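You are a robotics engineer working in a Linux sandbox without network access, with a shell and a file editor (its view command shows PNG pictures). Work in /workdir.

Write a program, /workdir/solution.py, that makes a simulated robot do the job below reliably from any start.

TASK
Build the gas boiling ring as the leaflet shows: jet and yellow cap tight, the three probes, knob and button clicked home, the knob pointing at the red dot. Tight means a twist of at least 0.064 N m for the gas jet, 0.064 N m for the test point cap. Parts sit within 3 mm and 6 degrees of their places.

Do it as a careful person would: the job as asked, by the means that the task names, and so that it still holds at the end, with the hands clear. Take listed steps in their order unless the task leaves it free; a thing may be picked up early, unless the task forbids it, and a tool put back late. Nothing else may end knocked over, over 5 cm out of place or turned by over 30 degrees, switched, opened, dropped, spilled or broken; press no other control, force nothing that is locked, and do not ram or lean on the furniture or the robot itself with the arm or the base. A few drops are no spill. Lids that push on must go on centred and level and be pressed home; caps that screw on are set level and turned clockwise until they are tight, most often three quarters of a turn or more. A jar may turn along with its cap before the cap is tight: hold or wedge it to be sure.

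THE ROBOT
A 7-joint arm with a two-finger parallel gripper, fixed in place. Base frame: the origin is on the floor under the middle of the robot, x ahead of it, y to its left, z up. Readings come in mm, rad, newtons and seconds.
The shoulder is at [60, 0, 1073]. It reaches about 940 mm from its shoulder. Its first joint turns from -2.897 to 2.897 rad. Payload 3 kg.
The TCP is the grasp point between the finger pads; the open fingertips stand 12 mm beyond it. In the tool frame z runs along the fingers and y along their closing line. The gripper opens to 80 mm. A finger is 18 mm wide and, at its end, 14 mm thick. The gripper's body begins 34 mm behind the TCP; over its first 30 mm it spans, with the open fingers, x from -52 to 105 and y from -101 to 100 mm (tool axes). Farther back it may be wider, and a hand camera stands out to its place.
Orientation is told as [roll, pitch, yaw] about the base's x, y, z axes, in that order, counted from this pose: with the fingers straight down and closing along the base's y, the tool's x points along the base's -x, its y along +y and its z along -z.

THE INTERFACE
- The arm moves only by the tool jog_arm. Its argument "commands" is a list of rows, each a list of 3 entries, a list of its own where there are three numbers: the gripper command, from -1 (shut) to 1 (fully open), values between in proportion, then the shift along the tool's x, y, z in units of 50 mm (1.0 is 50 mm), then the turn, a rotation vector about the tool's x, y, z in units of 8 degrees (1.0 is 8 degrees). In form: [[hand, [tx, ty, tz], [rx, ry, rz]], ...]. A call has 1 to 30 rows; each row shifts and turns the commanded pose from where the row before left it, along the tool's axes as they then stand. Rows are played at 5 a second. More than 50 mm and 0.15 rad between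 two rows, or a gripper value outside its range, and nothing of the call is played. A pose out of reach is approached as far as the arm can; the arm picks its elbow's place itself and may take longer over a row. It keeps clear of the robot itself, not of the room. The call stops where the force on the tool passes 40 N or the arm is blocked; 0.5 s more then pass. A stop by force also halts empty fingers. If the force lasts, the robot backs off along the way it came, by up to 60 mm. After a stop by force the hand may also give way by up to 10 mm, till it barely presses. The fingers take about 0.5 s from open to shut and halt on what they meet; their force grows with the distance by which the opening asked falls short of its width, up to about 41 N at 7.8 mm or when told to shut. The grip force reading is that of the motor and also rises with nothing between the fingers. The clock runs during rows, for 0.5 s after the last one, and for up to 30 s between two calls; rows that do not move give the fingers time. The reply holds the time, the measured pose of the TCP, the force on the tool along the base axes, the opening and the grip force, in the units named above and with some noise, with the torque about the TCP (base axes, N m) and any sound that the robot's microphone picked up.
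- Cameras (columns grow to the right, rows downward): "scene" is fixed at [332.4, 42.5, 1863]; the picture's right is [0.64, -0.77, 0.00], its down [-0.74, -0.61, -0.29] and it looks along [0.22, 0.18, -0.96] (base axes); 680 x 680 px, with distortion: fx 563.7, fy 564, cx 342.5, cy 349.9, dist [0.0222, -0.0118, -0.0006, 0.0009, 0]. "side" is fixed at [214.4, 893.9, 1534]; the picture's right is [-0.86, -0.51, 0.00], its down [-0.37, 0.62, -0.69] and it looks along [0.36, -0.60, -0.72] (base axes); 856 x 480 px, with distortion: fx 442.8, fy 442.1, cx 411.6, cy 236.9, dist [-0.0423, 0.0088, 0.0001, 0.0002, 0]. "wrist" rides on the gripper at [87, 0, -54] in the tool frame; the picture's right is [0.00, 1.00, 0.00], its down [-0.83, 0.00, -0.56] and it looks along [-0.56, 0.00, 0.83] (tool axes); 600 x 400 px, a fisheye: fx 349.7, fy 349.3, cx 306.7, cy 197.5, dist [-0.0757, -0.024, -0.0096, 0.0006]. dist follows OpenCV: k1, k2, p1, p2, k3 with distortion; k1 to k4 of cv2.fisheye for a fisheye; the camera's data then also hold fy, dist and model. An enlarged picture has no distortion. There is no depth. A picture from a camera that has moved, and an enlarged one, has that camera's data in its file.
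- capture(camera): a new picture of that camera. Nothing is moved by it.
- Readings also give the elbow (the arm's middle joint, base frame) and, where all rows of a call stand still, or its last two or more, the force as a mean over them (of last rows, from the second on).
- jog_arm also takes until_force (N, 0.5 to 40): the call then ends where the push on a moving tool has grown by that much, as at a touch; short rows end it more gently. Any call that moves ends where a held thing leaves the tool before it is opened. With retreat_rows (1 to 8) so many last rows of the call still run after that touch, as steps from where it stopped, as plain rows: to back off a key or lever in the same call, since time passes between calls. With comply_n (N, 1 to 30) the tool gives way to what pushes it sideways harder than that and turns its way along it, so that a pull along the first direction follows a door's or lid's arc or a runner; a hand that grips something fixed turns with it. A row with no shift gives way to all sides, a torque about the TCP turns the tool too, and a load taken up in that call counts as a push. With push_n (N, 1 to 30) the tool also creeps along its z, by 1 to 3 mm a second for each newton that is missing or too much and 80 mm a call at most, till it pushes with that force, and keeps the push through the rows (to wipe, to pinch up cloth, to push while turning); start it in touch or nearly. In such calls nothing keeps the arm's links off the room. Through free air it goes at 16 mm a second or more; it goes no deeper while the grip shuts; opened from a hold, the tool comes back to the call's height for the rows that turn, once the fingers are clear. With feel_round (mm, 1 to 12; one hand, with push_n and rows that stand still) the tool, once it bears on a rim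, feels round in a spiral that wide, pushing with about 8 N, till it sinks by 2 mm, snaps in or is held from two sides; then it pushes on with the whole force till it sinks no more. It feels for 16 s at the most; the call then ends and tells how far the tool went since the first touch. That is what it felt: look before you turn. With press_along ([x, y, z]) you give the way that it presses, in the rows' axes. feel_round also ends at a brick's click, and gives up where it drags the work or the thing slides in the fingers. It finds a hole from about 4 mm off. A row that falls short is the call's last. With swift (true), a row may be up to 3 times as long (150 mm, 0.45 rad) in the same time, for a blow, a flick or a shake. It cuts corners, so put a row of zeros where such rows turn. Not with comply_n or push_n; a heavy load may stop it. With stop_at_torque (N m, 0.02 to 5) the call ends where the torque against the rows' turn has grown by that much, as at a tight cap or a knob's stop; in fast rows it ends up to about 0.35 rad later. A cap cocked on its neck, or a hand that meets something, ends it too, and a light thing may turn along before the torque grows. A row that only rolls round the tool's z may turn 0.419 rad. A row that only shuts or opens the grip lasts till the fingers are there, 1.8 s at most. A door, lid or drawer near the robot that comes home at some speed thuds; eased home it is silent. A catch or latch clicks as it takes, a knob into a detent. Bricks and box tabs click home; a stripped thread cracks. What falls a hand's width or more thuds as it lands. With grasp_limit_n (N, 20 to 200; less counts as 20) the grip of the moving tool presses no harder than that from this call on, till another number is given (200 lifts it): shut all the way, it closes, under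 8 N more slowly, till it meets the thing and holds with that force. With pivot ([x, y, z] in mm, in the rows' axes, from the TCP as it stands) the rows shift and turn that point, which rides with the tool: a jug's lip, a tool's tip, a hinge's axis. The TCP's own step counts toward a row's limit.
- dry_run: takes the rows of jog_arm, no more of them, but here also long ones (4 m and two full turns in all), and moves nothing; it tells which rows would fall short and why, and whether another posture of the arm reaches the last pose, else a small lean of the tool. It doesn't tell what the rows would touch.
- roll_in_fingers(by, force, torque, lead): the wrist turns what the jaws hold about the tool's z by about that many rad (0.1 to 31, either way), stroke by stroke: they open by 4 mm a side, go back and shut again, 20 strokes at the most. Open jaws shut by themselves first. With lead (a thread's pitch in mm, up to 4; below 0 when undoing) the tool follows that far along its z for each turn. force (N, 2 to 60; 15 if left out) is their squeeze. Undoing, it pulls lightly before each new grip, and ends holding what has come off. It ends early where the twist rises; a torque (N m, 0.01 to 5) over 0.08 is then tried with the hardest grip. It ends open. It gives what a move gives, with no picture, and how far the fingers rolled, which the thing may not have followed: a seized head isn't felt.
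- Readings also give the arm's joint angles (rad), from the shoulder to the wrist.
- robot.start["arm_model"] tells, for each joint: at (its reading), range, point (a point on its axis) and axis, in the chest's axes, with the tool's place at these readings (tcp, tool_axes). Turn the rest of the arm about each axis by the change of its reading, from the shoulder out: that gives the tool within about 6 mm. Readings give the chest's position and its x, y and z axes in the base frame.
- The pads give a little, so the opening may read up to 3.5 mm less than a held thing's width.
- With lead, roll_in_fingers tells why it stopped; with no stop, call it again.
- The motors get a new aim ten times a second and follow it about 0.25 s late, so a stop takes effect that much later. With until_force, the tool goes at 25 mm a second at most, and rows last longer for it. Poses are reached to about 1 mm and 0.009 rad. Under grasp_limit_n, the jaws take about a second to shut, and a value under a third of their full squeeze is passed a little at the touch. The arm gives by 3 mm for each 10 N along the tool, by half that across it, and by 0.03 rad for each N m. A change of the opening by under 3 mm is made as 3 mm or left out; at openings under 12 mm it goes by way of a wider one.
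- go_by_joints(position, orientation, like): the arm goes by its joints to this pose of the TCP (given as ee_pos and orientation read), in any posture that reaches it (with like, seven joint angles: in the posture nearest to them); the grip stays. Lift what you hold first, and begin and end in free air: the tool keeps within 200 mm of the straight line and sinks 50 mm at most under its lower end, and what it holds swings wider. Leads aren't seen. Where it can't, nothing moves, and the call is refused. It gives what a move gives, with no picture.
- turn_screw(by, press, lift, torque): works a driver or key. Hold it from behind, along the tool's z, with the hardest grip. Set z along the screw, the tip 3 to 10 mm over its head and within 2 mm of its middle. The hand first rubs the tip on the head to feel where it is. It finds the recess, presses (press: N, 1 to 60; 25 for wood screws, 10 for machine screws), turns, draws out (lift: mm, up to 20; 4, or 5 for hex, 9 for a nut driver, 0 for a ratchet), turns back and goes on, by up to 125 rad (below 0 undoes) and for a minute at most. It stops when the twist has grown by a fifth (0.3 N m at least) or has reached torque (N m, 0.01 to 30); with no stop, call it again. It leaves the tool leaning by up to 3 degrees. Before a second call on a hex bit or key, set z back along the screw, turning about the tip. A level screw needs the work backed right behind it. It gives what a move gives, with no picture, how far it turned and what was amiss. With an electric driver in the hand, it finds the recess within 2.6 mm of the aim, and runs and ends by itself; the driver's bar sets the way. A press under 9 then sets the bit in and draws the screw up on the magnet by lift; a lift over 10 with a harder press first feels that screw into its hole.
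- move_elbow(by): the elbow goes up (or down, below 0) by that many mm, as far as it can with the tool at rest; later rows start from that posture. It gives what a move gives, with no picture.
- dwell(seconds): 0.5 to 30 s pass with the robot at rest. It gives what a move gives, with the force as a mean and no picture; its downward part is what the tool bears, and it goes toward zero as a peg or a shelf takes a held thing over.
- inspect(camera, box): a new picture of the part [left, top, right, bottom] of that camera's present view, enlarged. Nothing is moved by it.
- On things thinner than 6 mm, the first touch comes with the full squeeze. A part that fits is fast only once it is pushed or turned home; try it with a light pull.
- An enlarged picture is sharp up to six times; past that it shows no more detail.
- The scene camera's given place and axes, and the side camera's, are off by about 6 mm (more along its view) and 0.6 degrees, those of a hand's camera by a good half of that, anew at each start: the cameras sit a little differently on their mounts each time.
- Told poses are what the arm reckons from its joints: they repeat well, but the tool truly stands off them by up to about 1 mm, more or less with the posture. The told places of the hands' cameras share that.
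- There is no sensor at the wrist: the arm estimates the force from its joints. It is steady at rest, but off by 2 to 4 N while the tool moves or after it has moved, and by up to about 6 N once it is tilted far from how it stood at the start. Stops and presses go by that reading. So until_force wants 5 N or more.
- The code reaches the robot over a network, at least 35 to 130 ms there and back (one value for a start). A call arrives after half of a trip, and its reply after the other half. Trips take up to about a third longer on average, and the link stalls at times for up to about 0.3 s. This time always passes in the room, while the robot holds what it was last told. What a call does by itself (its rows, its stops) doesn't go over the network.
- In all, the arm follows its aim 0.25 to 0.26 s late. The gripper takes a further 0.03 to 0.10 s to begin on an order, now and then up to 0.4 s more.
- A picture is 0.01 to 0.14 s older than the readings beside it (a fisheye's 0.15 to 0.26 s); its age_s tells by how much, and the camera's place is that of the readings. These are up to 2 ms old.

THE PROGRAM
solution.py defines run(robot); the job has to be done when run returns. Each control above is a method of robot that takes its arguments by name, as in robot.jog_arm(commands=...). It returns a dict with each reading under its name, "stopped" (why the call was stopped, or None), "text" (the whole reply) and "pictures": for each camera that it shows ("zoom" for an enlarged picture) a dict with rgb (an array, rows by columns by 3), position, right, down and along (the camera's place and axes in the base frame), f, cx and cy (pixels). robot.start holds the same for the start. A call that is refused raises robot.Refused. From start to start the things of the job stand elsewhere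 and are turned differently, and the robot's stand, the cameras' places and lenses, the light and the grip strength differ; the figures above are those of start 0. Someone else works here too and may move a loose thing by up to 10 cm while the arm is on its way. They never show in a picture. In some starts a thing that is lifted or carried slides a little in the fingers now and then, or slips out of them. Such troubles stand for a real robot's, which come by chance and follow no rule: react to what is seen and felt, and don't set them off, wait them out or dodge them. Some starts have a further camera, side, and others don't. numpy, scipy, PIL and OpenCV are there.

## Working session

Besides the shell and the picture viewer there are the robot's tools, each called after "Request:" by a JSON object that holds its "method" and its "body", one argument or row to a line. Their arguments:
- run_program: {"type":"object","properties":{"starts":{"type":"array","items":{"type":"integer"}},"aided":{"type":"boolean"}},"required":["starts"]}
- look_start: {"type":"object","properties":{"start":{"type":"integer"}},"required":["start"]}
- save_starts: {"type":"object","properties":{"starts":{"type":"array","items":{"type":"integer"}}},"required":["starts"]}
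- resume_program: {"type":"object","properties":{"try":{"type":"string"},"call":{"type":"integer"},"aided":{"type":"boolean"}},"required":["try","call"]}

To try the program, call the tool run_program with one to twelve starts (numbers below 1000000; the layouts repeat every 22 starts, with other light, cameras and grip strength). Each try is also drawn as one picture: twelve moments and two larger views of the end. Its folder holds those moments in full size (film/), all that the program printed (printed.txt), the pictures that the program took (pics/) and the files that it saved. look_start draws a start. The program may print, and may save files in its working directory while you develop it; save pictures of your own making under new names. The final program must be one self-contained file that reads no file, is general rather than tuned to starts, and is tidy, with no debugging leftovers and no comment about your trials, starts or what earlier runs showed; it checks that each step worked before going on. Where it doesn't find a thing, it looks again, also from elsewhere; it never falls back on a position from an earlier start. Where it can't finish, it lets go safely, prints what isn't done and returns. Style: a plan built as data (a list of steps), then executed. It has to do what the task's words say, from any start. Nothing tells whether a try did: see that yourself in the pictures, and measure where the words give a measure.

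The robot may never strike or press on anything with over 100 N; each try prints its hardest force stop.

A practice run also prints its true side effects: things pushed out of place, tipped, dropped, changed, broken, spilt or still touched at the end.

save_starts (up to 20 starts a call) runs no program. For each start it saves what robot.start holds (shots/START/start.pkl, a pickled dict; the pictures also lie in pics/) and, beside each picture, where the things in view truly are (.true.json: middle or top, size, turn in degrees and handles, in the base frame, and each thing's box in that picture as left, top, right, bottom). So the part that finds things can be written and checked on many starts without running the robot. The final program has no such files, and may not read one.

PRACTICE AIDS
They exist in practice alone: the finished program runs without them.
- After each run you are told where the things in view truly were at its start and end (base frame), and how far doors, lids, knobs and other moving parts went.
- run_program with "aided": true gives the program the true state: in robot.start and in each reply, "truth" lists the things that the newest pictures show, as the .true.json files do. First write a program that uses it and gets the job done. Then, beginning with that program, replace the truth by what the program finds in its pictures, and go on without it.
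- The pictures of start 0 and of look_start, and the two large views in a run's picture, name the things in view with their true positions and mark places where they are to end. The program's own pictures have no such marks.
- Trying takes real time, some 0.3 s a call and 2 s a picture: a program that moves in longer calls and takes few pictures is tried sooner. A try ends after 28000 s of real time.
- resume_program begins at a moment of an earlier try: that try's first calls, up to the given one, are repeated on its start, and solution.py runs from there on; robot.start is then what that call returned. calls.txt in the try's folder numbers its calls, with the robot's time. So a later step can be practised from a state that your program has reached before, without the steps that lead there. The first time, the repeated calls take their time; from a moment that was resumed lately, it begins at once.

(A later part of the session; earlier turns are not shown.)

Request:
{"method": "run_program", "body": {
  "starts": [104,108,109,110,111,112,113,114]
}}

```text
start 104: the program ran to its end; ended at 1159 s after 577 calls; force stops 0; side effects: none; picture: runs/062_start104/film.png
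truly, at the start (base frame, mm): gas boiling ring middle [347.0, 549.0, 788.0], turned -40.0 degrees; spill ring middle [121.0, 755.0, 757.0], turned 50.0 degrees; burner body middle [-103.0, 736.0, 770.0], turned -60.0 degrees; flame ring middle [7.0, 666.0, 757.0], turned -37.0 degrees; burner cap middle [50.0, 540.0, 749.0], turned -157.0 degrees; pan rest middle [546.0, 438.0, 787.0], turned 47.0 degrees; pan rest middle [590.0, 397.0, 787.0], turned 47.0 degrees; pan rest middle [634.0, 356.0, 787.0], turned 47.0 degrees; pan rest middle [677.0, 315.0, 787.0], turned 47.0 degrees; knob bezel middle [398.0, 316.0, 752.0], turned -10.0 degrees; gas jet middle [640.0, 160.0, 747.0], turned -150.0 degrees; igniter middle [522.0, 326.0, 774.0], turned -43.0 degrees; thermocouple middle [563.0, 288.0, 776.0], turned -43.0 degrees; pilot burner middle [482.0, 363.0, 773.0], turned -43.0 degrees; gas knob middle [484.0, 252.0, 762.0], turned -18.0 degrees; spark button middle [543.0, 231.0, 756.0], turned -43.0 degrees
truly, at the end (base frame, mm): gas boiling ring middle [347.0, 548.0, 788.0], turned -40.0 degrees; spill ring middle [358.0, 559.0, 819.0], turned 166.0 degrees; burner body middle [356.0, 559.0, 832.0], turned -130.0 degrees; flame ring middle [357.0, 558.0, 856.0], turned -47.0 degrees; burner cap middle [357.0, 559.0, 868.0], turned -136.0 degrees; pan rest middle [434.0, 566.0, 849.0], turned 5.0 degrees; pan rest middle [350.0, 637.0, 849.0], turned 95.0 degrees; pan rest middle [279.0, 553.0, 849.0], turned -175.0 degrees; pan rest middle [363.0, 482.0, 849.0], turned -85.0 degrees; knob bezel middle [268.0, 454.0, 814.0], turned -45.0 degrees; gas jet middle [356.0, 560.0, 832.0], turned 79.0 degrees; igniter middle [323.0, 588.0, 837.0], turned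 -147.0 degrees; thermocouple middle [328.0, 526.0, 838.0], turned 8.0 degrees; pilot burner middle [390.0, 531.0, 835.0], turned 57.0 degrees; gas knob middle [268.0, 455.0, 833.0], turned -41.0 degrees; spark button middle [329.0, 403.0, 822.0], turned 90.0 degrees
The boiling ring is built.

start 108: the program ran to its end; ended at 1189 s after 557 calls; force stops 1, the hardest at 40 N; side effects: none; picture: runs/062_start108/film.png
truly, at the start (base frame, mm): gas boiling ring middle [587.0, 222.0, 788.0], turned -87.0 degrees; spill ring middle [633.0, 491.0, 757.0], turned 13.0 degrees; burner body middle [438.0, 598.0, 770.0], turned -171.0 degrees; flame ring middle [437.0, 506.0, 757.0], turned 9.0 degrees; burner cap middle [419.0, 421.0, 753.0], turned -46.0 degrees; pan rest middle [688.0, 25.0, 787.0], turned 0.0 degrees; pan rest middle [688.0, -35.0, 787.0], turned 0.0 degrees; pan rest middle [688.0, -95.0, 787.0], turned 0.0 degrees; pan rest middle [688.0, -155.0, 787.0], turned 0.0 degrees; knob bezel middle [432.0, -228.0, 744.0], turned -148.0 degrees; gas jet middle [621.0, -222.0, 747.0], turned -98.0 degrees; igniter middle [590.0, -35.0, 774.0], turned -90.0 degrees; thermocouple middle [590.0, -90.0, 776.0], turned -90.0 degrees; pilot burner middle [590.0, 20.0, 773.0], turned -90.0 degrees; gas knob middle [426.0, -100.0, 759.0], turned -54.0 degrees; spark button middle [535.0, -115.0, 756.0], turned -90.0 degrees
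truly, at the end (base frame, mm): gas boiling ring middle [587.0, 222.0, 788.0], turned -87.0 degrees; spill ring middle [602.0, 223.0, 819.0], turned -75.0 degrees; burner body middle [602.0, 223.0, 832.0], turned -108.0 degrees; flame ring middle [602.0, 222.0, 856.0], turned -9.0 degrees; burner cap middle [602.0, 222.0, 868.0], turned -145.0 degrees; pan rest middle [660.0, 172.0, 849.0], turned -42.0 degrees; pan rest middle [654.0, 281.0, 849.0], turned 48.0 degrees; pan rest middle [544.0, 274.0, 849.0], turned 138.0 degrees; pan rest middle [551.0, 165.0, 849.0], turned -132.0 degrees; knob bezel middle [465.0, 214.0, 814.0], turned -166.0 degrees; gas jet middle [602.0, 223.0, 832.0], turned -174.0 degrees; igniter middle [600.0, 267.0, 837.0], turned 167.0 degrees; thermocouple middle [559.0, 220.0, 838.0], turned -21.0 degrees; pilot burner middle [605.0, 179.0, 835.0], turned 12.0 degrees; gas knob middle [466.0, 215.0, 833.0], turned -85.0 degrees; spark button middle [471.0, 135.0, 822.0], turned -25.0 degrees
The boiling ring is built.

start 109: the program ran to its end; ended at 1152 s after 553 calls; force stops 0; side effects: none; picture: runs/062_start109/film.png
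truly, at the start (base frame, mm): gas boiling ring middle [566.0, 250.0, 788.0], turned -94.0 degrees; spill ring middle [587.0, 557.0, 757.0], turned -93.0 degrees; burner body middle [363.0, 599.0, 766.0], turned 115.0 degrees; flame ring middle [435.0, 566.0, 757.0], turned -93.0 degrees; burner cap middle [390.0, 477.0, 756.0], turned -5.0 degrees; pan rest middle [654.0, 33.0, 787.0], turned -4.0 degrees; pan rest middle [649.0, -26.0, 787.0], turned -4.0 degrees; pan rest middle [645.0, -86.0, 787.0], turned -4.0 degrees; pan rest middle [641.0, -146.0, 787.0], turned -4.0 degrees; knob bezel middle [378.0, -235.0, 744.0], turned 78.0 degrees; gas jet middle [478.0, -216.0, 747.0], turned 150.0 degrees; igniter middle [551.0, -19.0, 774.0], turned -94.0 degrees; thermocouple middle [547.0, -74.0, 776.0], turned -94.0 degrees; pilot burner middle [555.0, 36.0, 773.0], turned -94.0 degrees; gas knob middle [407.0, -72.0, 762.0], turned -169.0 degrees; spark button middle [491.0, -95.0, 756.0], turned -94.0 degrees
truly, at the end (base frame, mm): gas boiling ring middle [566.0, 249.0, 788.0], turned -94.0 degrees; spill ring middle [581.0, 247.0, 819.0], turned 4.0 degrees; burner body middle [581.0, 248.0, 832.0], turned -23.0 degrees; flame ring middle [581.0, 248.0, 856.0], turned -108.0 degrees; burner cap middle [581.0, 248.0, 868.0], turned -65.0 degrees; pan rest middle [631.0, 189.0, 849.0], turned -49.0 degrees; pan rest middle [640.0, 299.0, 849.0], turned 41.0 degrees; pan rest middle [530.0, 307.0, 849.0], turned 131.0 degrees; pan rest middle [522.0, 198.0, 849.0], turned -139.0 degrees; knob bezel middle [444.0, 259.0, 814.0], turned 120.0 degrees; gas jet middle [581.0, 248.0, 832.0], turned -80.0 degrees; igniter middle [584.0, 292.0, 837.0], turned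 175.0 degrees; thermocouple middle [537.0, 252.0, 838.0], turned 180.0 degrees; pilot burner middle [578.0, 204.0, 835.0], turned 17.0 degrees; gas knob middle [444.0, 259.0, 833.0], turned -95.0 degrees; spark button middle [438.0, 179.0, 822.0], turned -144.0 degrees
The boiling ring is built.

start 110: the program ran to its end; ended at 746 s after 329 calls; force stops 1, the hardest at 40 N; side effects: none; picture: runs/062_start110/film.png
truly, at the start (base frame, mm): gas boiling ring middle [679.0, 239.0, 788.0], turned -96.0 degrees; spill ring middle [699.0, 573.0, 757.0], turned -87.0 degrees; burner body middle [473.0, 680.0, 767.0], turned -10.0 degrees; flame ring middle [546.0, 584.0, 757.0], turned -156.0 degrees; burner cap middle [505.0, 467.0, 756.0], turned 43.0 degrees; pan rest middle [749.0, 45.0, 787.0], turned 2.0 degrees; pan rest middle [751.0, -15.0, 787.0], turned 2.0 degrees; pan rest middle [753.0, -75.0, 787.0], turned 2.0 degrees; pan rest middle [754.0, -135.0, 787.0], turned 2.0 degrees; knob bezel middle [587.0, -238.0, 744.0], turned -38.0 degrees; gas jet middle [687.0, -148.0, 755.0], turned 91.0 degrees; igniter middle [653.0, -17.0, 774.0], turned -88.0 degrees; thermocouple middle [654.0, -72.0, 776.0], turned -88.0 degrees; pilot burner middle [651.0, 38.0, 773.0], turned -88.0 degrees; gas knob middle [509.0, -42.0, 762.0], turned 125.0 degrees; spark button middle [600.0, -99.0, 756.0], turned -88.0 degrees
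truly, at the end (base frame, mm): gas boiling ring middle [679.0, 239.0, 788.0], turned -96.0 degrees; spill ring middle [699.0, 573.0, 757.0], turned -87.0 degrees; burner body middle [473.0, 680.0, 767.0], turned -10.0 degrees; flame ring middle [546.0, 584.0, 757.0], turned -156.0 degrees; burner cap middle [505.0, 467.0, 756.0], turned 43.0 degrees; pan rest middle [749.0, 45.0, 787.0], turned 2.0 degrees; pan rest middle [751.0, -15.0, 787.0], turned 2.0 degrees; pan rest middle [596.0, 302.0, 849.0], turned 39.0 degrees; pan rest middle [754.0, -135.0, 787.0], turned 2.0 degrees; knob bezel middle [587.0, -238.0, 744.0], turned -38.0 degrees; gas jet middle [694.0, 237.0, 832.0], turned 120.0 degrees; igniter middle [653.0, -17.0, 774.0], turned -88.0 degrees; thermocouple middle [654.0, -72.0, 776.0], turned -88.0 degrees; pilot burner middle [651.0, 38.0, 773.0], turned -88.0 degrees; gas knob middle [509.0, -42.0, 762.0], turned 125.0 degrees; spark button middle [600.0, -99.0, 756.0], turned -88.0 degrees
gas jet: the gas jet is no longer where it was seen
test point cap: the test point cap is not seen in the fingers
test point cap: the test point cap is not seen in the fingers
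test point cap: the test point cap is not seen in the fingers
test point cap: the test point cap is not seen in the fingers
test point cap: the test point cap is not seen in the fingers
test point cap: the test point cap is not seen in the fingers
test point cap: the test point cap is not seen in the fingers
test point cap: the test point cap is not seen in the fingers
test point cap: the test point cap is not seen in the fingers
test point cap: the test point cap is not seen in the fingers
test point cap: the test point cap is not seen in the fingers
test point cap: the test point cap is not seen in the fingers
test point cap: the test point cap is not seen in the fingers
test point cap: the test point cap is not seen in the fingers
test point cap: the test point cap is not seen in the fingers
test point cap: the test point cap is not seen in the fingers
Not done: test point cap, igniter, thermocouple, pilot burner, spill ring, burner body, flame ring, burner cap, pan rest 1, pan rest 2, pan rest 3, pan rest 4, knob bezel, gas knob, spark button

start 111: the program ran to its end; ended at 1215 s after 580 calls; force stops 4, the hardest at 40 N; side effects: none; picture: runs/062_start111/film.png
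truly, at the start (base frame, mm): gas boiling ring middle [526.0, 307.0, 788.0], turned -85.0 degrees; spill ring middle [597.0, 595.0, 757.0], turned -90.0 degrees; burner body middle [365.0, 634.0, 762.0], turned -164.0 degrees; flame ring middle [445.0, 595.0, 757.0], turned -90.0 degrees; burner cap middle [408.0, 501.0, 756.0], turned 6.0 degrees; pan rest middle [633.0, 68.0, 787.0], turned 0.0 degrees; pan rest middle [632.0, 8.0, 787.0], turned 0.0 degrees; pan rest middle [632.0, -52.0, 787.0], turned 0.0 degrees; pan rest middle [632.0, -112.0, 787.0], turned 0.0 degrees; knob bezel middle [442.0, 37.0, 752.0], turned 56.0 degrees; gas jet middle [575.0, -195.0, 747.0], turned -24.0 degrees; igniter middle [534.0, 9.0, 774.0], turned -90.0 degrees; thermocouple middle [534.0, -46.0, 776.0], turned -90.0 degrees; pilot burner middle [534.0, 64.0, 773.0], turned -90.0 degrees; gas knob middle [375.0, -46.0, 760.0], turned 108.0 degrees; spark button middle [479.0, -71.0, 756.0], turned -90.0 degrees
truly, at the end (base frame, mm): gas boiling ring middle [526.0, 307.0, 788.0], turned -85.0 degrees; spill ring middle [540.0, 308.0, 819.0], turned 42.0 degrees; burner body middle [541.0, 309.0, 832.0], turned 97.0 degrees; flame ring middle [542.0, 309.0, 856.0], turned -122.0 degrees; burner cap middle [543.0, 309.0, 868.0], turned -5.0 degrees; pan rest middle [600.0, 259.0, 849.0], turned -40.0 degrees; pan rest middle [590.0, 368.0, 849.0], turned 50.0 degrees; pan rest middle [481.0, 358.0, 849.0], turned 140.0 degrees; pan rest middle [491.0, 249.0, 849.0], turned -130.0 degrees; knob bezel middle [404.0, 297.0, 814.0], turned 5.0 degrees; gas jet middle [541.0, 309.0, 832.0], turned 166.0 degrees; igniter middle [537.0, 352.0, 837.0], turned -180.0 degrees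; thermocouple middle [497.0, 305.0, 838.0], turned -176.0 degrees; pilot burner middle [545.0, 265.0, 835.0], turned 25.0 degrees; gas knob middle [404.0, 297.0, 833.0], turned -86.0 degrees; spark button middle [411.0, 217.0, 822.0], turned 114.0 degrees
spark button: the arm was stopped: stopped in row 3: the force on the tool passed its limit at 40 N (the readings are from after the stop); the commanded pose is now the measured one
spark button: the arm was stopped: stopped in row 2: the force on the tool passed its limit at 40 N (the readings are from after the stop); the commanded pose is now the measured one
The boiling ring is built.

start 112: the program ran to its end; ended at 1131 s after 540 calls; force stops 0; side effects: none; picture: runs/062_start112/film.png
truly, at the start (base frame, mm): gas boiling ring middle [565.0, -299.0, 788.0], turned -135.0 degrees; spill ring middle [806.0, -90.0, 757.0], turned -141.0 degrees; burner body middle [780.0, 157.0, 766.0], turned -64.0 degrees; flame ring middle [711.0, 29.0, 757.0], turned -141.0 degrees; burner cap middle [605.0, -61.0, 753.0], turned -91.0 degrees; pan rest middle [492.0, -511.0, 787.0], turned -43.0 degrees; pan rest middle [451.0, -555.0, 787.0], turned -43.0 degrees; pan rest middle [410.0, -599.0, 787.0], turned -43.0 degrees; pan rest middle [369.0, -643.0, 787.0], turned -43.0 degrees; knob bezel middle [124.0, -467.0, 744.0], turned 137.0 degrees; gas jet middle [296.0, -701.0, 747.0], turned -97.0 degrees; igniter middle [379.0, -488.0, 774.0], turned -133.0 degrees; thermocouple middle [341.0, -528.0, 776.0], turned -133.0 degrees; pilot burner middle [416.0, -447.0, 773.0], turned -133.0 degrees; gas knob middle [253.0, -450.0, 762.0], turned 141.0 degrees; spark button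 middle [268.0, -520.0, 756.0], turned -147.0 degrees
truly, at the end (base frame, mm): gas boiling ring middle [564.0, -298.0, 788.0], turned -135.0 degrees; spill ring middle [575.0, -310.0, 819.0], turned -109.0 degrees; burner body middle [575.0, -309.0, 832.0], turned -145.0 degrees; flame ring middle [575.0, -309.0, 856.0], turned -170.0 degrees; burner cap middle [574.0, -309.0, 868.0], turned -86.0 degrees; pan rest middle [574.0, -387.0, 849.0], turned -90.0 degrees; pan rest middle [652.0, -310.0, 849.0], turned 0.0 degrees; pan rest middle [575.0, -232.0, 849.0], turned 90.0 degrees; pan rest middle [497.0, -308.0, 849.0], turned 180.0 degrees; knob bezel middle [478.0, -212.0, 814.0], turned 53.0 degrees; gas jet middle [575.0, -309.0, 832.0], turned 105.0 degrees; igniter middle [606.0, -278.0, 837.0], turned 120.0 degrees; thermocouple middle [544.0, -278.0, 838.0], turned -85.0 degrees; pilot burner middle [543.0, -340.0, 835.0], turned -37.0 degrees; gas knob middle [478.0, -212.0, 833.0], turned -135.0 degrees; spark button middle [421.0, -268.0, 822.0], turned -4.0 degrees
The boiling ring is built.

start 113: the program ran to its end; ended at 1080 s after 514 calls; force stops 0; side effects: none; picture: runs/062_start113/film.png
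truly, at the start (base frame, mm): gas boiling ring middle [548.0, 182.0, 788.0], turned -93.0 degrees; spill ring middle [613.0, 466.0, 757.0], turned 118.0 degrees; burner body middle [467.0, 709.0, 762.0], turned -117.0 degrees; flame ring middle [394.0, 525.0, 757.0], turned -33.0 degrees; burner cap middle [378.0, 359.0, 752.0], turned 111.0 degrees; pan rest middle [622.0, -6.0, 787.0], turned 1.0 degrees; pan rest middle [623.0, -66.0, 787.0], turned 1.0 degrees; pan rest middle [624.0, -126.0, 787.0], turned 1.0 degrees; pan rest middle [625.0, -186.0, 787.0], turned 1.0 degrees; knob bezel middle [443.0, -13.0, 752.0], turned -89.0 degrees; gas jet middle [525.0, -287.0, 747.0], turned 63.0 degrees; igniter middle [524.0, -67.0, 774.0], turned -89.0 degrees; thermocouple middle [525.0, -122.0, 776.0], turned -89.0 degrees; pilot burner middle [523.0, -12.0, 773.0], turned -89.0 degrees; gas knob middle [379.0, -56.0, 762.0], turned -171.0 degrees; spark button middle [482.0, -117.0, 756.0], turned 136.0 degrees
truly, at the end (base frame, mm): gas boiling ring middle [548.0, 182.0, 788.0], turned -93.0 degrees; spill ring middle [565.0, 180.0, 819.0], turned 151.0 degrees; burner body middle [564.0, 181.0, 832.0], turned -113.0 degrees; flame ring middle [564.0, 181.0, 856.0], turned -101.0 degrees; burner cap middle [564.0, 180.0, 868.0], turned -15.0 degrees; pan rest middle [616.0, 124.0, 849.0], turned -48.0 degrees; pan rest middle [621.0, 233.0, 849.0], turned 42.0 degrees; pan rest middle [511.0, 238.0, 849.0], turned 132.0 degrees; pan rest middle [506.0, 129.0, 849.0], turned -138.0 degrees; knob bezel middle [426.0, 188.0, 814.0], turned -150.0 degrees; gas jet middle [563.0, 181.0, 832.0], turned -164.0 degrees; igniter middle [565.0, 225.0, 837.0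], turned -178.0 degrees; thermocouple middle [519.0, 183.0, 838.0], turned -13.0 degrees; pilot burner middle [561.0, 137.0, 835.0], turned 20.0 degrees; gas knob middle [427.0, 187.0, 833.0], turned -93.0 degrees; spark button middle [423.0, 107.0, 822.0], turned -123.0 degrees
The boiling ring is built.

start 114: the program ran to its end; ended at 1134 s after 548 calls; force stops 0; side effects: none; picture: runs/062_start114/film.png
truly, at the start (base frame, mm): gas boiling ring middle [611.0, 148.0, 788.0], turned 94.0 degrees; spill ring middle [628.0, 449.0, 757.0], turned -97.0 degrees; burner body middle [523.0, 610.0, 766.0], turned 6.0 degrees; flame ring middle [439.0, 478.0, 757.0], turned 92.0 degrees; burner cap middle [463.0, 396.0, 756.0], turned -96.0 degrees; pan rest middle [682.0, -69.0, 787.0], turned -4.0 degrees; pan rest middle [678.0, -129.0, 787.0], turned -4.0 degrees; pan rest middle [673.0, -189.0, 787.0], turned -4.0 degrees; pan rest middle [669.0, -248.0, 787.0], turned -4.0 degrees; knob bezel middle [532.0, -348.0, 744.0], turned -127.0 degrees; gas jet middle [571.0, -236.0, 758.0], turned -94.0 degrees; igniter middle [580.0, -121.0, 774.0], turned -94.0 degrees; thermocouple middle [576.0, -176.0, 776.0], turned -94.0 degrees; pilot burner middle [584.0, -66.0, 773.0], turned -94.0 degrees; gas knob middle [468.0, -170.0, 762.0], turned -163.0 degrees; spark button middle [536.0, -217.0, 756.0], turned 145.0 degrees
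truly, at the end (base frame, mm): gas boiling ring middle [611.0, 148.0, 788.0], turned 94.0 degrees; spill ring middle [595.0, 148.0, 819.0], turned -135.0 degrees; burner body middle [596.0, 148.0, 832.0], turned -13.0 degrees; flame ring middle [596.0, 148.0, 856.0], turned 26.0 degrees; burner cap middle [596.0, 147.0, 868.0], turned -140.0 degrees; pan rest middle [538.0, 199.0, 849.0], turned 139.0 degrees; pan rest middle [545.0, 89.0, 849.0], turned -131.0 degrees; pan rest middle [654.0, 96.0, 849.0], turned -41.0 degrees; pan rest middle [647.0, 206.0, 849.0], turned 49.0 degrees; knob bezel middle [733.0, 155.0, 814.0], turned 3.0 degrees; gas jet middle [596.0, 147.0, 832.0], turned -14.0 degrees; igniter middle [599.0, 103.0, 837.0], turned 149.0 degrees; thermocouple middle [640.0, 150.0, 838.0], turned -44.0 degrees; pilot burner middle [593.0, 191.0, 835.0], turned 26.0 degrees; gas knob middle [733.0, 156.0, 833.0], turned 93.0 degrees; spark button middle [728.0, 236.0, 822.0], turned 176.0 degrees
pan rest 1: the arm was stopped: stopped in row 6: the held thing left the tool; the commanded pose is now the measured one
The boiling ring is built.
```

```bash
cd /workdir && wc -l src/*.py && cat runs/062_start110/printed.txt | head -60 && head -150 runs/062_start110/trace.txt
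```

```text
   222 src/a_geom.py
   168 src/b_fit.py
    51 src/c_shapes.py
   158 src/d_arm.py
    86 src/e_relief.py
    50 src/f_eyes.py
   216 src/g_parts.py
   266 src/h_find.py
   297 src/i_bench.py
   296 src/j_hand.py
   216 src/k_scout.py
   418 src/l_job.py
  2444 total
gas jet: the gas jet is no longer where it was seen
test point cap: the test point cap is not seen in the fingers
test point cap: the test point cap is not seen in the fingers
test point cap: the test point cap is not seen in the fingers
test point cap: the test point cap is not seen in the fingers
test point cap: the test point cap is not seen in the fingers
test point cap: the test point cap is not seen in the fingers
test point cap: the test point cap is not seen in the fingers
test point cap: the test point cap is not seen in the fingers
test point cap: the test point cap is not seen in the fingers
test point cap: the test point cap is not seen in the fingers
test point cap: the test point cap is not seen in the fingers
test point cap: the test point cap is not seen in the fingers
test point cap: the test point cap is not seen in the fingers
test point cap: the test point cap is not seen in the fingers
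test point cap: the test point cap is not seen in the fingers
test point cap: the test point cap is not seen in the fingers
Not done: test point cap, igniter, thermocouple, pilot burner, spill ring, burner body, flame ring, burner cap, pan rest 1, pan rest 2, pan rest 3, pan rest 4, knob bezel, gas knob, spark button
[1] MEMORY 144
[2] find_base [728.2 -72.5 810.6] 0.06
[3] MEMORY 218
[4] find_base [694.3 237.1 800.7] 0.40
[5] MEMORY 251
[6] find_base [695.5 236.9 802.1] 0.39
[13] calibrate [694.4 237.7 809.4] [-2.6  1.4 -4.7] [-3.3  7.  -8.4] 0.42
[24] find_parts 164s wanted 16 found 16
[24]       burner cap 0.63 at [508.  467.6 754.8] tilt 1
[24]       flame ring 0.57 at [547.6 585.2 757.7] tilt 2
[24]       knob bezel 0.52 at [ 587.6 -236.6  743. ] tilt 0
[24]       pan rest 0.49 at [ 752.9 -132.6  786.6] tilt 4
[24]       pan rest 0.49 at [748.8 -13.3 786.8] tilt 3
[24]       pan rest 0.49 at [751.  -73.6 786.7] tilt 3
[24]       spill ring 0.47 at [702.  576.3 755.9] tilt 1
[24]       pilot burner 0.47 at [651.4  39.5 771.6] tilt 2
[24]       test point cap 0.42 at [ 503.2 -246.3  746.2] tilt 2
[24]       burner body 0.42 at [471.4 678.8 765.7] tilt 16
[24]       spark button 0.40 at [600.6 -96.7 754.6] tilt 0
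[24]       pan rest 0.38 at [752.1  47.5 787.1] tilt 2
[24]       gas knob 0.37 at [509.4 -42.4 761.3] tilt 2
[24]       gas jet 0.35 at [ 684.9 -148.8  755.2] tilt 89
[24]       igniter 0.34 at [654.7 -15.2 773.3] tilt 0
[24]       thermocouple 0.25 at [655.  -71.5 774.7] tilt 2
[25] MEMORY 346
[26]   refine pan rest True 0.52 at [750.1  47.3 785.1] tilt 2
[28]   refine gas knob True 0.49 at [509.8 -41.2 761.3] tilt 0
[29] MEMORY 369
[30]   refine gas jet True 0.52 at [ 687.8 -147.5  754.7] tilt 90
[32]   refine igniter True 0.52 at [652.9 -16.9 774. ] tilt 1
[34]   refine thermocouple True 0.35 at [654.4 -71.6 774.7] tilt 0
[36]   refine gas jet True 0.46 at [ 687.7 -147.2  754.8] tilt 90
[36]   plan none
[36]   HALT [ 529.3 -143.9  755.2] [-0. -1.  0.]
[36]   plan cost 23.5 at [-7.9 -1.3  8. ] hold lean 98 tool x [0.5 0.8 0.3] z [ 0.1  0.2 -1. ]
[40]   refine gas jet False 0.46 at [ 687.7 -147.2  754.8] tilt 90
[42]   refine gas jet False 0.46 at [ 687.7 -147.2  754.8] tilt 90
[42] HITCH the gas jet is no longer where it was seen
[44]   RECOVERED False
[44]   REVIEWED ['gas jet', 'test point cap', 'igniter']
[46]   refine gas jet False 0.46 at [ 687.7 -147.2  754.8] tilt 90
[48] find_parts 5s wanted 1 found 1
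[48]       gas jet 0.39 at [696.6 -51.3 759.1] tilt 65
[50]   refine gas jet True 0.40 at [698.5 -49.2 755.2] tilt 90
[52]   refine gas jet True 0.41 at [698.3 -49.3 755.9] tilt 90
[52]   plan none
[52]   NEIGHBOUR of gas jet is pan rest [751.  -73.6 786.7]
[54]   refine pan rest True 0.57 at [753.5 -73.  785.3] tilt 3
[54]   STAND [-79.2 -79.2   0. ] [-0.7  0.7]
[54]   plan cost 0.4 at [-0.  0. 73.] hold lean 0 tool x [-1. -0. -0.] z [ 0.  0. -1.]
[57]   refine pan rest True 0.36 at [753.2 -74.6 786.2] tilt 2
[57]   plan cost 0.4 at [ 0. -0. 73.] hold lean 0 tool x [-1. -0. -0.] z [ 0.  0. -1.]
[62]   lower 0.1 [-0.1  0.3] F [-0.2, 0.2, 1.2]
[63]   grasp 14.0/14 gap 16 skew 0.0 [-0.1  0.2 73.3]
[67]   gauge [-1.  -0.1  0.2] [ 0.  -0.7 -0.1] 0.41 0.53 n10 at [597.  302.6 900.1] tilt 1
[67]      base 0.49 [ 1.4  0.2 -0.2]
[72]   lower 0.1 [ 0.1 -0.2] F [-0.2, 0.2, -1.9]
[73]   gauge [-0. -0. -0.] [ 0. -0. -0.] 0.48 0.49 n10 at [598.3 302.6 880.5] tilt 0
[73]      base 0.48 [-0.5 -0.3 -0.2]
[77]   lower 1.4 [-0.3 -0.2] F [0.8, 2.2, 2.1]
[77]   offered [-0.1  0.1 -0.6]
[81]   refine gas jet True 0.54 at [699.6 -49.9 755.7] tilt 90
[81]   plan none
[81]   HALT [663.3 160.3 817.9] [-0. -1.  0.]
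[81]   plan cost 23.9 at [-8.   2.9 14.2] hold lean 103 tool x [0.2 0.9 0.3] z [ 0.1  0.2 -1. ]
[85]   refine gas jet True 0.52 at [698.6 -49.1 754.7] tilt 90
[85]   plan cost 23.9 at [-7.9  3.  14.2] hold lean 103 tool x [0.3 0.9 0.3] z [ 0.1  0.3 -1. ]
[90]   lower -0.4 [-0.1 -0.2] F [-1.1, -0.7, 1.4]
[91]   grasp 15.4/20.0 gap 14 skew 0.5 [-15.7   3.    4. ]
[100]   lower 0.4 [0.  0.2] F [-0.2, 0.8, 1.1]
[104]   refine gas jet True 0.61 at [667.8 156.1 817.3] tilt 90
[104]   plan cost 5.5 at [-7.  0. 12.] hold lean 30 tool x [0.1 0.5 0.9] z [ 0.1  0.9 -0.5]
[108]   refine gas jet True 0.68 at [667.9 157.2 817.4] tilt 90
[108]   plan cost 5.6 at [-7. -0. 12.] hold lean 30 tool x [0.1 0.5 0.9] z [ 0.1  0.9 -0.5]
[109] MEMORY 386
[113]   lower 0.3 [-0.1  0.2] F [-1.3, -3.0, -0.9]
[114]   grasp 16.1/16 gap 16 skew 0.0 [-0.5  0.2 13.9]
[118]   gauge [-0.5  1.2 -0.8] [-0.2  0.   0.1] 0.36 0.38 n30 at [695.4 238.3 866.3] tilt 0
[118]      base 0.37 [-0.1 -0.2 -0.1]
[123]   lower 0.2 [-0.4  0.1] F [-1.1, -0.9, -0.2]
[124]   gauge [-0.6 -1.1  0.2] [-0.2 -0.   0.1] 0.36 0.36 n30 at [696.1 237.7 845.4] tilt 1
[124]      base 0.37 [-0.2  0.4 -0.2]
[127]     jog_arm {'until_force': 7.0} [692.5, 230.5, 840.4] F [-0.5, -1.0, -0.2] w 16.1 ['stopped in row 3: touch']
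[127]   lower 10.2 [0.2 0.2] F [-0.5, -1.0, -0.2]
[128]     jog_arm {'push_n': 8, 'feel_round': 4} [691.2, 229.9, 837.2] F [-1.0, -1.1, 0.6] w 16.1 ['stopped in row 7: the force on the tool passed its limit at 40 N (the readings are from after the stop)']
[128]   offered [ 0.5 -1.1  5. ]
[133]      base 0.50 [-0.2 -0.3 -0.1]
[138]   lower 0.0 [-0.  -0.8] F [-0.1, -0.1, 0.7]
[139]     roll_in_fingers {} [693.6, 236.8, 838.2] F [-1.4, 0.3, 0.1] w 24.5 []
[140]     roll_in_fingers {} [693.4, 236.5, 838.4] F [-1.1, 0.6, 0.1] w 24.5 ['stopped: the twist at the wrist rose to the torque asked for']
[141]     roll_in_fingers {} [693.4, 236.4, 838.3] F [-0.9, -0.2, 0.5] w 24.5 ['stopped: the twist at the wrist rose to the torque asked for']
[143]      base 0.52 [-0.2 -0.2 -0.3]
[143]   seat gas jet [-0.1  0.1 -0.3] [-0.  0.  5.] 0.55
[143] STEP gas jet True clock 427 real 787
[145]   refine test point cap True 0.51 at [ 503.5 -246.7  746.3] tilt 1
[145]   plan cost 0.7 at [ 0.  0. 15.] hold lean 0 tool x [-0.5 -0.9 -0. ] z [ 0.  0. -1.]
[148]   refine test point cap True 0.60 at [ 503.6 -246.9  747.4] tilt 0
[148]   plan cost 0.8 at [-0.  0. 15.] hold lean 0 tool x [-0.4 -0.9  0. ] z [-0.  0. -1.]
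[153]   lower 0.2 [ 0.7 -0.2] F [-0.7, 0.4, 0.3]
[154]   grasp 17.1/18 gap 16 skew 0.0 [ 0.1  0.7 15.1]
[158] HITCH the test point cap is not seen in the fingers
[158]   gauge [0. 0. 0.] [0. 0. 0.] 0.00 0.00 n50 at [565.8 328.9 854.6] tilt 0
[159]   RECOVERED True
[162]   gauge [-0.6 -0.6  0.7] [ 0.2  0.  -0. ] 0.39 0.39 n10 at [ 529.5 -153.3  777. ] tilt 0
[165] HITCH the test point cap is not seen in the fingers
[165]   gauge [0. 0. 0.] [0. 0. 0.] 0.00 0.01 n50 at [565.9 329.6 857.8] tilt 0
[166]   RECOVERED True
[168] HITCH the test point cap is not seen in the fingers
[168]   gauge [0. 0. 0.] [0. 0. 0.] 0.00 0.01 n50 at [565.7 329.4 856.8] tilt 0
[169]   RECOVERED True
[175]   lower 1.8 [ 0.3 -0.3] F [-0.2, 1.3, 4.9]
[176]   REVIEWED ['test point cap', 'igniter', 'thermocouple']
[179]   refine test point cap True 0.59 at [547.7 205.  816.7] tilt 1
[179]   plan cost 0.6 at [ 0. -0. 15.] hold lean 0 tool x [-0.3 -1.  -0. ] z [ 0.  0. -1.]
[182]   refine test point cap True 0.52 at [548.3 205.2 816.5] tilt 1
[182]   plan cost 0.7 at [ 0.  0. 15.] hold lean 0 tool x [-0.3 -0.9 -0. ] z [ 0.  0. -1.]
[187]   lower 0.3 [-0.3  0.2] F [0.0, 1.2, 1.4]
[188]   grasp 17.1/18 gap 16 skew 0.0 [ 0.1 -0.3 15.3]
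[191] HITCH the test point cap is not seen in the fingers
[191]   gauge [0. 0. 0.] [0. 0. 0.] 0.00 0.01 n50 at [565.6 330.2 855.3] tilt 0
[192]   RECOVERED True
[195]   gauge [-0.6  0.4  0.1] [-0.  0. -0.] 0.41 0.41 n10 at [ 529.5 -153.5  777.8] tilt 0
[198] HITCH the test point cap is not seen in the fingers
[198]   gauge [0. 0. 0.] [0. 0. 0.] 0.00 0.01 n50 at [565.7 329.  857.1] tilt 0
[199]   RECOVERED True
[201] HITCH the test point cap is not seen in the fingers
[201]   gauge [0. 0. 0.] [0. 0. 0.] 0.00 0.01 n50 at [565.  329.5 856.6] tilt 0
[202]   RECOVERED True
[208]   lower 1.5 [-0.  -0.1] F [-0.5, 0.7, 3.4]
[209]   REVIEWED ['test point cap', 'igniter', 'thermocouple']
[212]   refine test point cap True 0.56 at [662.5 149.1 816.5] tilt 1
[212]   plan cost 0.7 at [ 0.  0. 15.] hold lean 0 tool x [ 0.1 -1.  -0. ] z [ 0.  0. -1.]
[215]   refine test point cap True 0.51 at [662.8 149.  817.1] tilt 0
[215]   plan cost 0.8 at [ 0.  0. 15.] hold lean 0 tool x [ 0. -1. -0.] z [-0.  0. -1.]
[220]   lower 0.1 [0.9 0.4] F [-0.5, 0.1, 1.0]
[221]   grasp 17.1/18 gap 16 skew 0.0 [ 0.6  0.2 14.9]
[224] HITCH the test point cap is not seen in the fingers
[224]   gauge [0. 0. 0.] [0. 0. 0.] 0.00 0.00 n50 at [565.6 330.2 854.9] tilt 0
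[225]   RECOVERED True
[227]   gauge [-0.8 -0.1  0.4] [ 0.1  0.  -0. ] 0.37 0.37 n10 at [ 529.7 -153.4  777.7] tilt 0
[230] HITCH the test point cap is not seen in the fingers
[230]   gauge [0. 0. 0.] [0. 0. 0.] 0.00 0.00 n50 at [565.7 329.6 855.4] tilt 0
[231]   RECOVERED True
[233] HITCH the test point cap is not seen in the fingers
[233]   gauge [0. 0. 0.] [0. 0. 0.] 0.00 0.00 n50 at [565.7 329.7 854.8] tilt 0
[234]   RECOVERED True
[240]   lower 1.9 [0.4 0.8] F [-0.2, 0.0, 4.9]
[241]   REVIEWED ['test point cap', 'igniter', 'thermocouple']
[244]   refine test point cap True 0.56 at [663.4 150.4 816.7] tilt 0
[244]   plan cost 0.6 at [ 0.  0. 15.] hold lean 0 tool x [ 0.4 -0.9 -0. ] z [-0.  0. -1.]
```

```bash
cd /workdir && cat src/k_scout.py
```

```text
# ---------------------------------------------------------------- looking

SURVEYS = ([(-450, -110, 0.35), (-260, -10, 0.35), (260, -40, 0.35), (450, -50, 0.35), (500, 90, 0)],
           [(-330, -190, 0.35), (-400, 80, 0.35), (380, 100, 0.2), (330, -180, 0.35), (0, -200, 0.35)],
           [(-560, -60, 0.35), (-230, 120, 0.2), (0, 0, 0.2), (230, 120, 0.2), (560, -100, 0.35)])


class Scout:
    """Looks with the hand's camera, and keeps what is known of the bench up to date."""

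    def __init__(self, hand, kinds):
        self.hand, self.bench, self.eyes, self.kinds = hand, hand.bench, Eyes(hand.arm), kinds
        self.surveys, self.fruitless = iter(6 * SURVEYS), []

    def look(self, point, distance, radius, slant=0.45, unlike=()):
        self.hand.approach(self.eyes.viewpoint(self.bench.relief(), point, distance, slant, unlike))
        return self.eyes.zoom(point, radius)

    def find_site(self):
        """Finds the base and the leaflet behind it, and how the camera sits."""
        bench, arm = self.bench, self.hand.arm
        for azimuth in (0, 0.45, -0.45, 0.9, -0.9, 1.35, -1.35, 0.2, -0.2, 0.7, -0.7):
            guess = arm.shoulder * [1, 1, 0] + 600 * level(azimuth) + (BENCH_HEIGHT + PLATE) * Z
            base, score = find_base(self.look(guess, 560, 300, 0.3), guess)
            if score > 0.27:
                break
        else:
            raise Hitch('the base is not to be seen')
        bench.base = base
        over = self.look(bench.place(0, 60) + PLATE * Z, 560, 300, 0.3)
        bench.base = find_base(over, base[:3, 3])[0]
        self.eyes.cast = over.cast = colour_cast(bench.base, [over])
        over.kept.clear()
        front = pose(bench.place(0, 143), heading(bench.place(1, 0) - bench.place(0, 0)) * Z)
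        leaflet, score = find_leaflet(over, front)
        bench.leaflet = [leaflet] if score > 0.25 else [front @ spot(x, 10) for x in (-150, 150)]
        bench.furnish(Relief(BENCH_HEIGHT + 100))
        if not self.hand.held:
            arm.set_jaws(30)
        views = []
        for slant in (0.6, 0.6, 0.3):
            views.append(self.look(apply(bench.base, (0, -30, 0)), 240, 150, slant, views))
        bench.base, self.eyes.mount, score = calibrate(bench.base, views)
        if score < 0.2:
            raise Hitch('the base is not clearly seen')
        self.plate, self.eyes.cast = bench.base[2, 3], colour_cast(bench.base, [over, *views])

    def missing(self):
        """The kinds of the parts whose places are not known."""
        wanted = list(self.kinds)
        for part in self.bench.loose + self.bench.built() + [self.hand.held]:
            if part and part.kind in wanted:
                wanted.remove(part.kind)
        return wanted

    def collect(self, views, fallen):
        """Notes the missing parts that the pictures show; a doubtful or contested one gets a closer look."""
        bench, wanted = self.bench, self.missing()
        blocks = bench.blocks(90 if fallen else 30)
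        parts = find_parts(views, bench.ground, blocks, wanted, bench.loose + bench.built(), fallen)
        parts = [part for part in parts if bench.admits(part, FAINT)]
        bench.loose += parts
        contested = {kind for kind in wanted if sum(part.kind is kind for part in parts) > wanted.count(kind)}
        for part in parts:
            if (part.score < SURE or part.kind in contested) and not self.examine(part):
                part.score = 0
        for part in sorted(parts, key=lambda part: -part.score):
            if not part.score or part.kind not in wanted:
                bench.loose.remove(part)
                continue
            wanted.remove(part.kind)
            bench.note_holder(part)

    def survey(self, fallen):
        """Looks the bench over, from other places each time."""
        bench = self.bench
        views = [self.look(bench.place(right, away), 420, 250, slant) for right, away, slant in next(self.surveys, [])]
        if bench.ground.floor > self.plate:
            bench.furnish(map_ground(views, self.plate - PLATE))
        self.collect(views, fallen)

    def stock(self):
        """Finds the loose parts; looks again for those that do not stand as they should."""
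        self.hand.arm.set_jaws(80)
        for fallen in (False, True):
            if self.missing():
                self.survey(fallen)

    def refine(self, part, views, radius):
        """Sets the part's pose from the pictures, if the last one shows it; tells whether it does."""
        kind = part.kind
        T, scores = recognise(kind, views, part.middle, radius, self.bench.ground, (False, True), [part.pose],
                              self.bench.screens(part.middle, part))
        seen = self.bench.admits(Part(kind, T, scores[-1]))
        if seen:
            part.pose, part.score = T, scores[-1]
        return seen

    def examine(self, part, views=()):
        """A close picture of the part from another side than the given ones, or None if it is not where noted.

        The place of a part with no score is a mere guess."""
        size = part.kind.mesh.size
        view = self.look(part.middle, 190 + 0.5 * size, 45 + 0.55 * size, unlike=[*views, *self.fruitless])
        if not part.score:
            view.known = [other for other in self.bench.loose + self.bench.built() if other is not part]
        if self.refine(part, [*views, view], 20 if part.score else 20 + size / 4):
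            return view
        view.kept.clear()
        self.fruitless = [view, *self.fruitless[:2]]
        return None

    def locate(self, kind, choose):
        """The loose part of that kind that the function chooses, with a fresh picture of it."""
        bench = self.bench
        for _ in range(2 * len(SURVEYS) + 1):
            parts = [part for part in bench.loose if part.kind is kind]
            if not parts:
                self.survey(True)
                continue
            part = choose(parts)
            view = self.examine(part)
            if view and part.score < RIVAL:
                view = self.examine(part, [view])
            if view:
                return part, view
            view = self.look(part.middle, 330, 190, 0.35)
            bench.loose.remove(part)
            self.collect([view], True)
        raise Hitch(f'the {kind.name} is not to be seen')

    def follow_base(self, view):
        """Sets the base's pose anew from a close picture."""
        bench, hand = self.bench, self.hand
        start = raised(bench.base, self.plate - bench.base[2, 3])
        screens = bench.screens(bench.base[:3, 3]) + ([(hand.held.kind.mesh, hand.carried)] if hand.held else [])
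        T, support = fit(BASE, start, [view], [3, 3, 0.4, 1e-3, 1e-3, 0.01], (4, 2.5, 1.5, 1, 0.7), screens, 600)
        if support[0] < 0.28:
            wider = fit(BASE, start, [view], [15, 15, 0.4, 1e-3, 1e-3, 0.05], np.geomspace(16, 0.7, 8), screens, 600)
            T, support = max((T, support), wider, key=lambda pair: pair[1][0])
        if support[0] < 0.17:
            self.find_site()
            self.survey(False)
            raise Hitch('the base has moved')
        bench.base = T

    def gauge(self, doubt=0.1):
        """Measures how the part sits in the fingers; gives the picture.

        It is taken to have sunk or swung only where the picture bears that out better by more than the doubt."""
        held = self.hand.held
        kind, wide = held.kind, held.kind is SPILL_RING
        if self.hand.has_slid():
            raise Hitch(f'the {kind.name} has slid from its hold')
        view = self.eyes.zoom(self.hand.arm.tool[:3, 3] + 0.3 * (self.hand.carried - self.hand.arm.tool)[:3, 3], 100)
        frame = pose(view.tool[:3, 3], (heading(view.tool[:3, 1]) - np.pi / 2) * Z)
        before = inverse(frame) @ view.tool @ held.pose
        deepest = min(apply(before, kind.mesh.corners)[:, 2].max() + 13, 26)

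        def best_of(sinks, swings, turns, spread):
            for sink, angle, turn, twist in itertools.product(sinks, swings, turns, kind.twists):
                start = frame @ pose(-sink * Z, angle * Y) @ spin(Z, turn) @ before @ twist
                colour, odds = kind.colour(start[2, 3]), -0.005 * min(abs(sink), 12) - 0.1 * abs(angle)
                T, support = fit(kind.mesh, start, [view], spread, (3, 1.8, 1, 0.6), frame=frame, colour=colour)
                yield likeness(kind, kind.mesh, T, [view], support)[0] + odds, T

        score, T = max(best_of([0], [0], [0], [0.8, 0.7, 1.2, 0.02, 0.003, 0.1]), key=lambda pair: pair[0])
        for sinks, swings in (((0, 3, -2), (0, 0.15, -0.15)), (np.arange(0, deepest, 4), np.arange(-1.35, 1.4, 0.3))):
            turns = (0, -0.07, 0.07, -0.14, 0.14) if wide else (0,)
            spread = [0.25, 0.7, 2.5, 0.08 if wide else 0.02, 0.1, 0.1]
            other = max(best_of(sinks, swings, turns, spread), key=lambda pair: pair[0])
            if other[0] > score + (0 if wide else doubt * ramp(score, 0, 2 * SEEN)):
                score, T = other
            if score > 2 * SEEN:
                break
        if score < 0.7 * SEEN:
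            raise Hitch(f'the {kind.name} is not seen in the fingers')
        T = inverse(view.tool) @ T
        held.pose = T if kind.order == 1 else T @ spin(Z, -rotvec(inverse(held.pose) @ T)[2])
        return view

    def seat_of(self, step, views):
        """Where the step's part is found near its seat, in the base's frame, and how surely."""
        bench, kind = self.bench, step.kind
        seat = bench.base @ step.seat
        screens = [(other.kind.mesh, bench.base @ at) for other, at in bench.fitted.items() if other is not step]
        screens.append((BASE, bench.base))

        def best_of(starts, spread, reaches):
            for start in starts:
                T, supports = fit(kind.mesh, start, views, spread, reaches, screens, colour=kind.colour(seat[2, 3]))
                yield likeness(kind, kind.mesh, T, views, supports, screens).mean(), T

        starts = [raised(seat @ turn, height) for height in (0, 3.5, step.mouth) for turn in kind.twists]
        score, T = max(best_of(starts, [0.7, 0.7, 3, 0.05, 0.05, 0.2], (2.5, 1.5, 1, 0.6)), key=lambda pair: pair[0])
        if score < SURE and step.fix == 'lay':
            starts = [shifted(seat, far * level(way) + 4 * Z) for far in (5, 11) for way in circle(6)]
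            other = max(best_of(starts, [4, 4, 3, 0.08, 0.08, 0.2], (5, 3, 1.5, 1, 0.6)), key=lambda pair: pair[0])
            if other[0] > score + 0.06:
                score, T = other
        return inverse(bench.base) @ T, score

    def verify(self, step, view, slack):
        """Whether the step's part sits within the slack of its place, and its pose; a doubt gets a second look."""
        kind, views = step.kind, [view]
        while True:
            at, score = self.seat_of(step, views)
            miss = inverse(step.seat) @ at
            turn = np.linalg.norm(rotvec(miss)) if kind.order == 1 else angle_between(miss[:3, 2], Z)
            seated = np.linalg.norm(miss[:2, 3]) < slack and -4 < miss[2, 3] < 2 and turn < 0.08
            if len(views) > 1 or seated and score > 0.25:
                return seated and score > SEEN, at
            middle = apply(self.bench.base @ step.seat, kind.mesh.middle)
            views.append(self.look(middle, 190, 60 + 0.4 * kind.mesh.size, 0.7, views))
```

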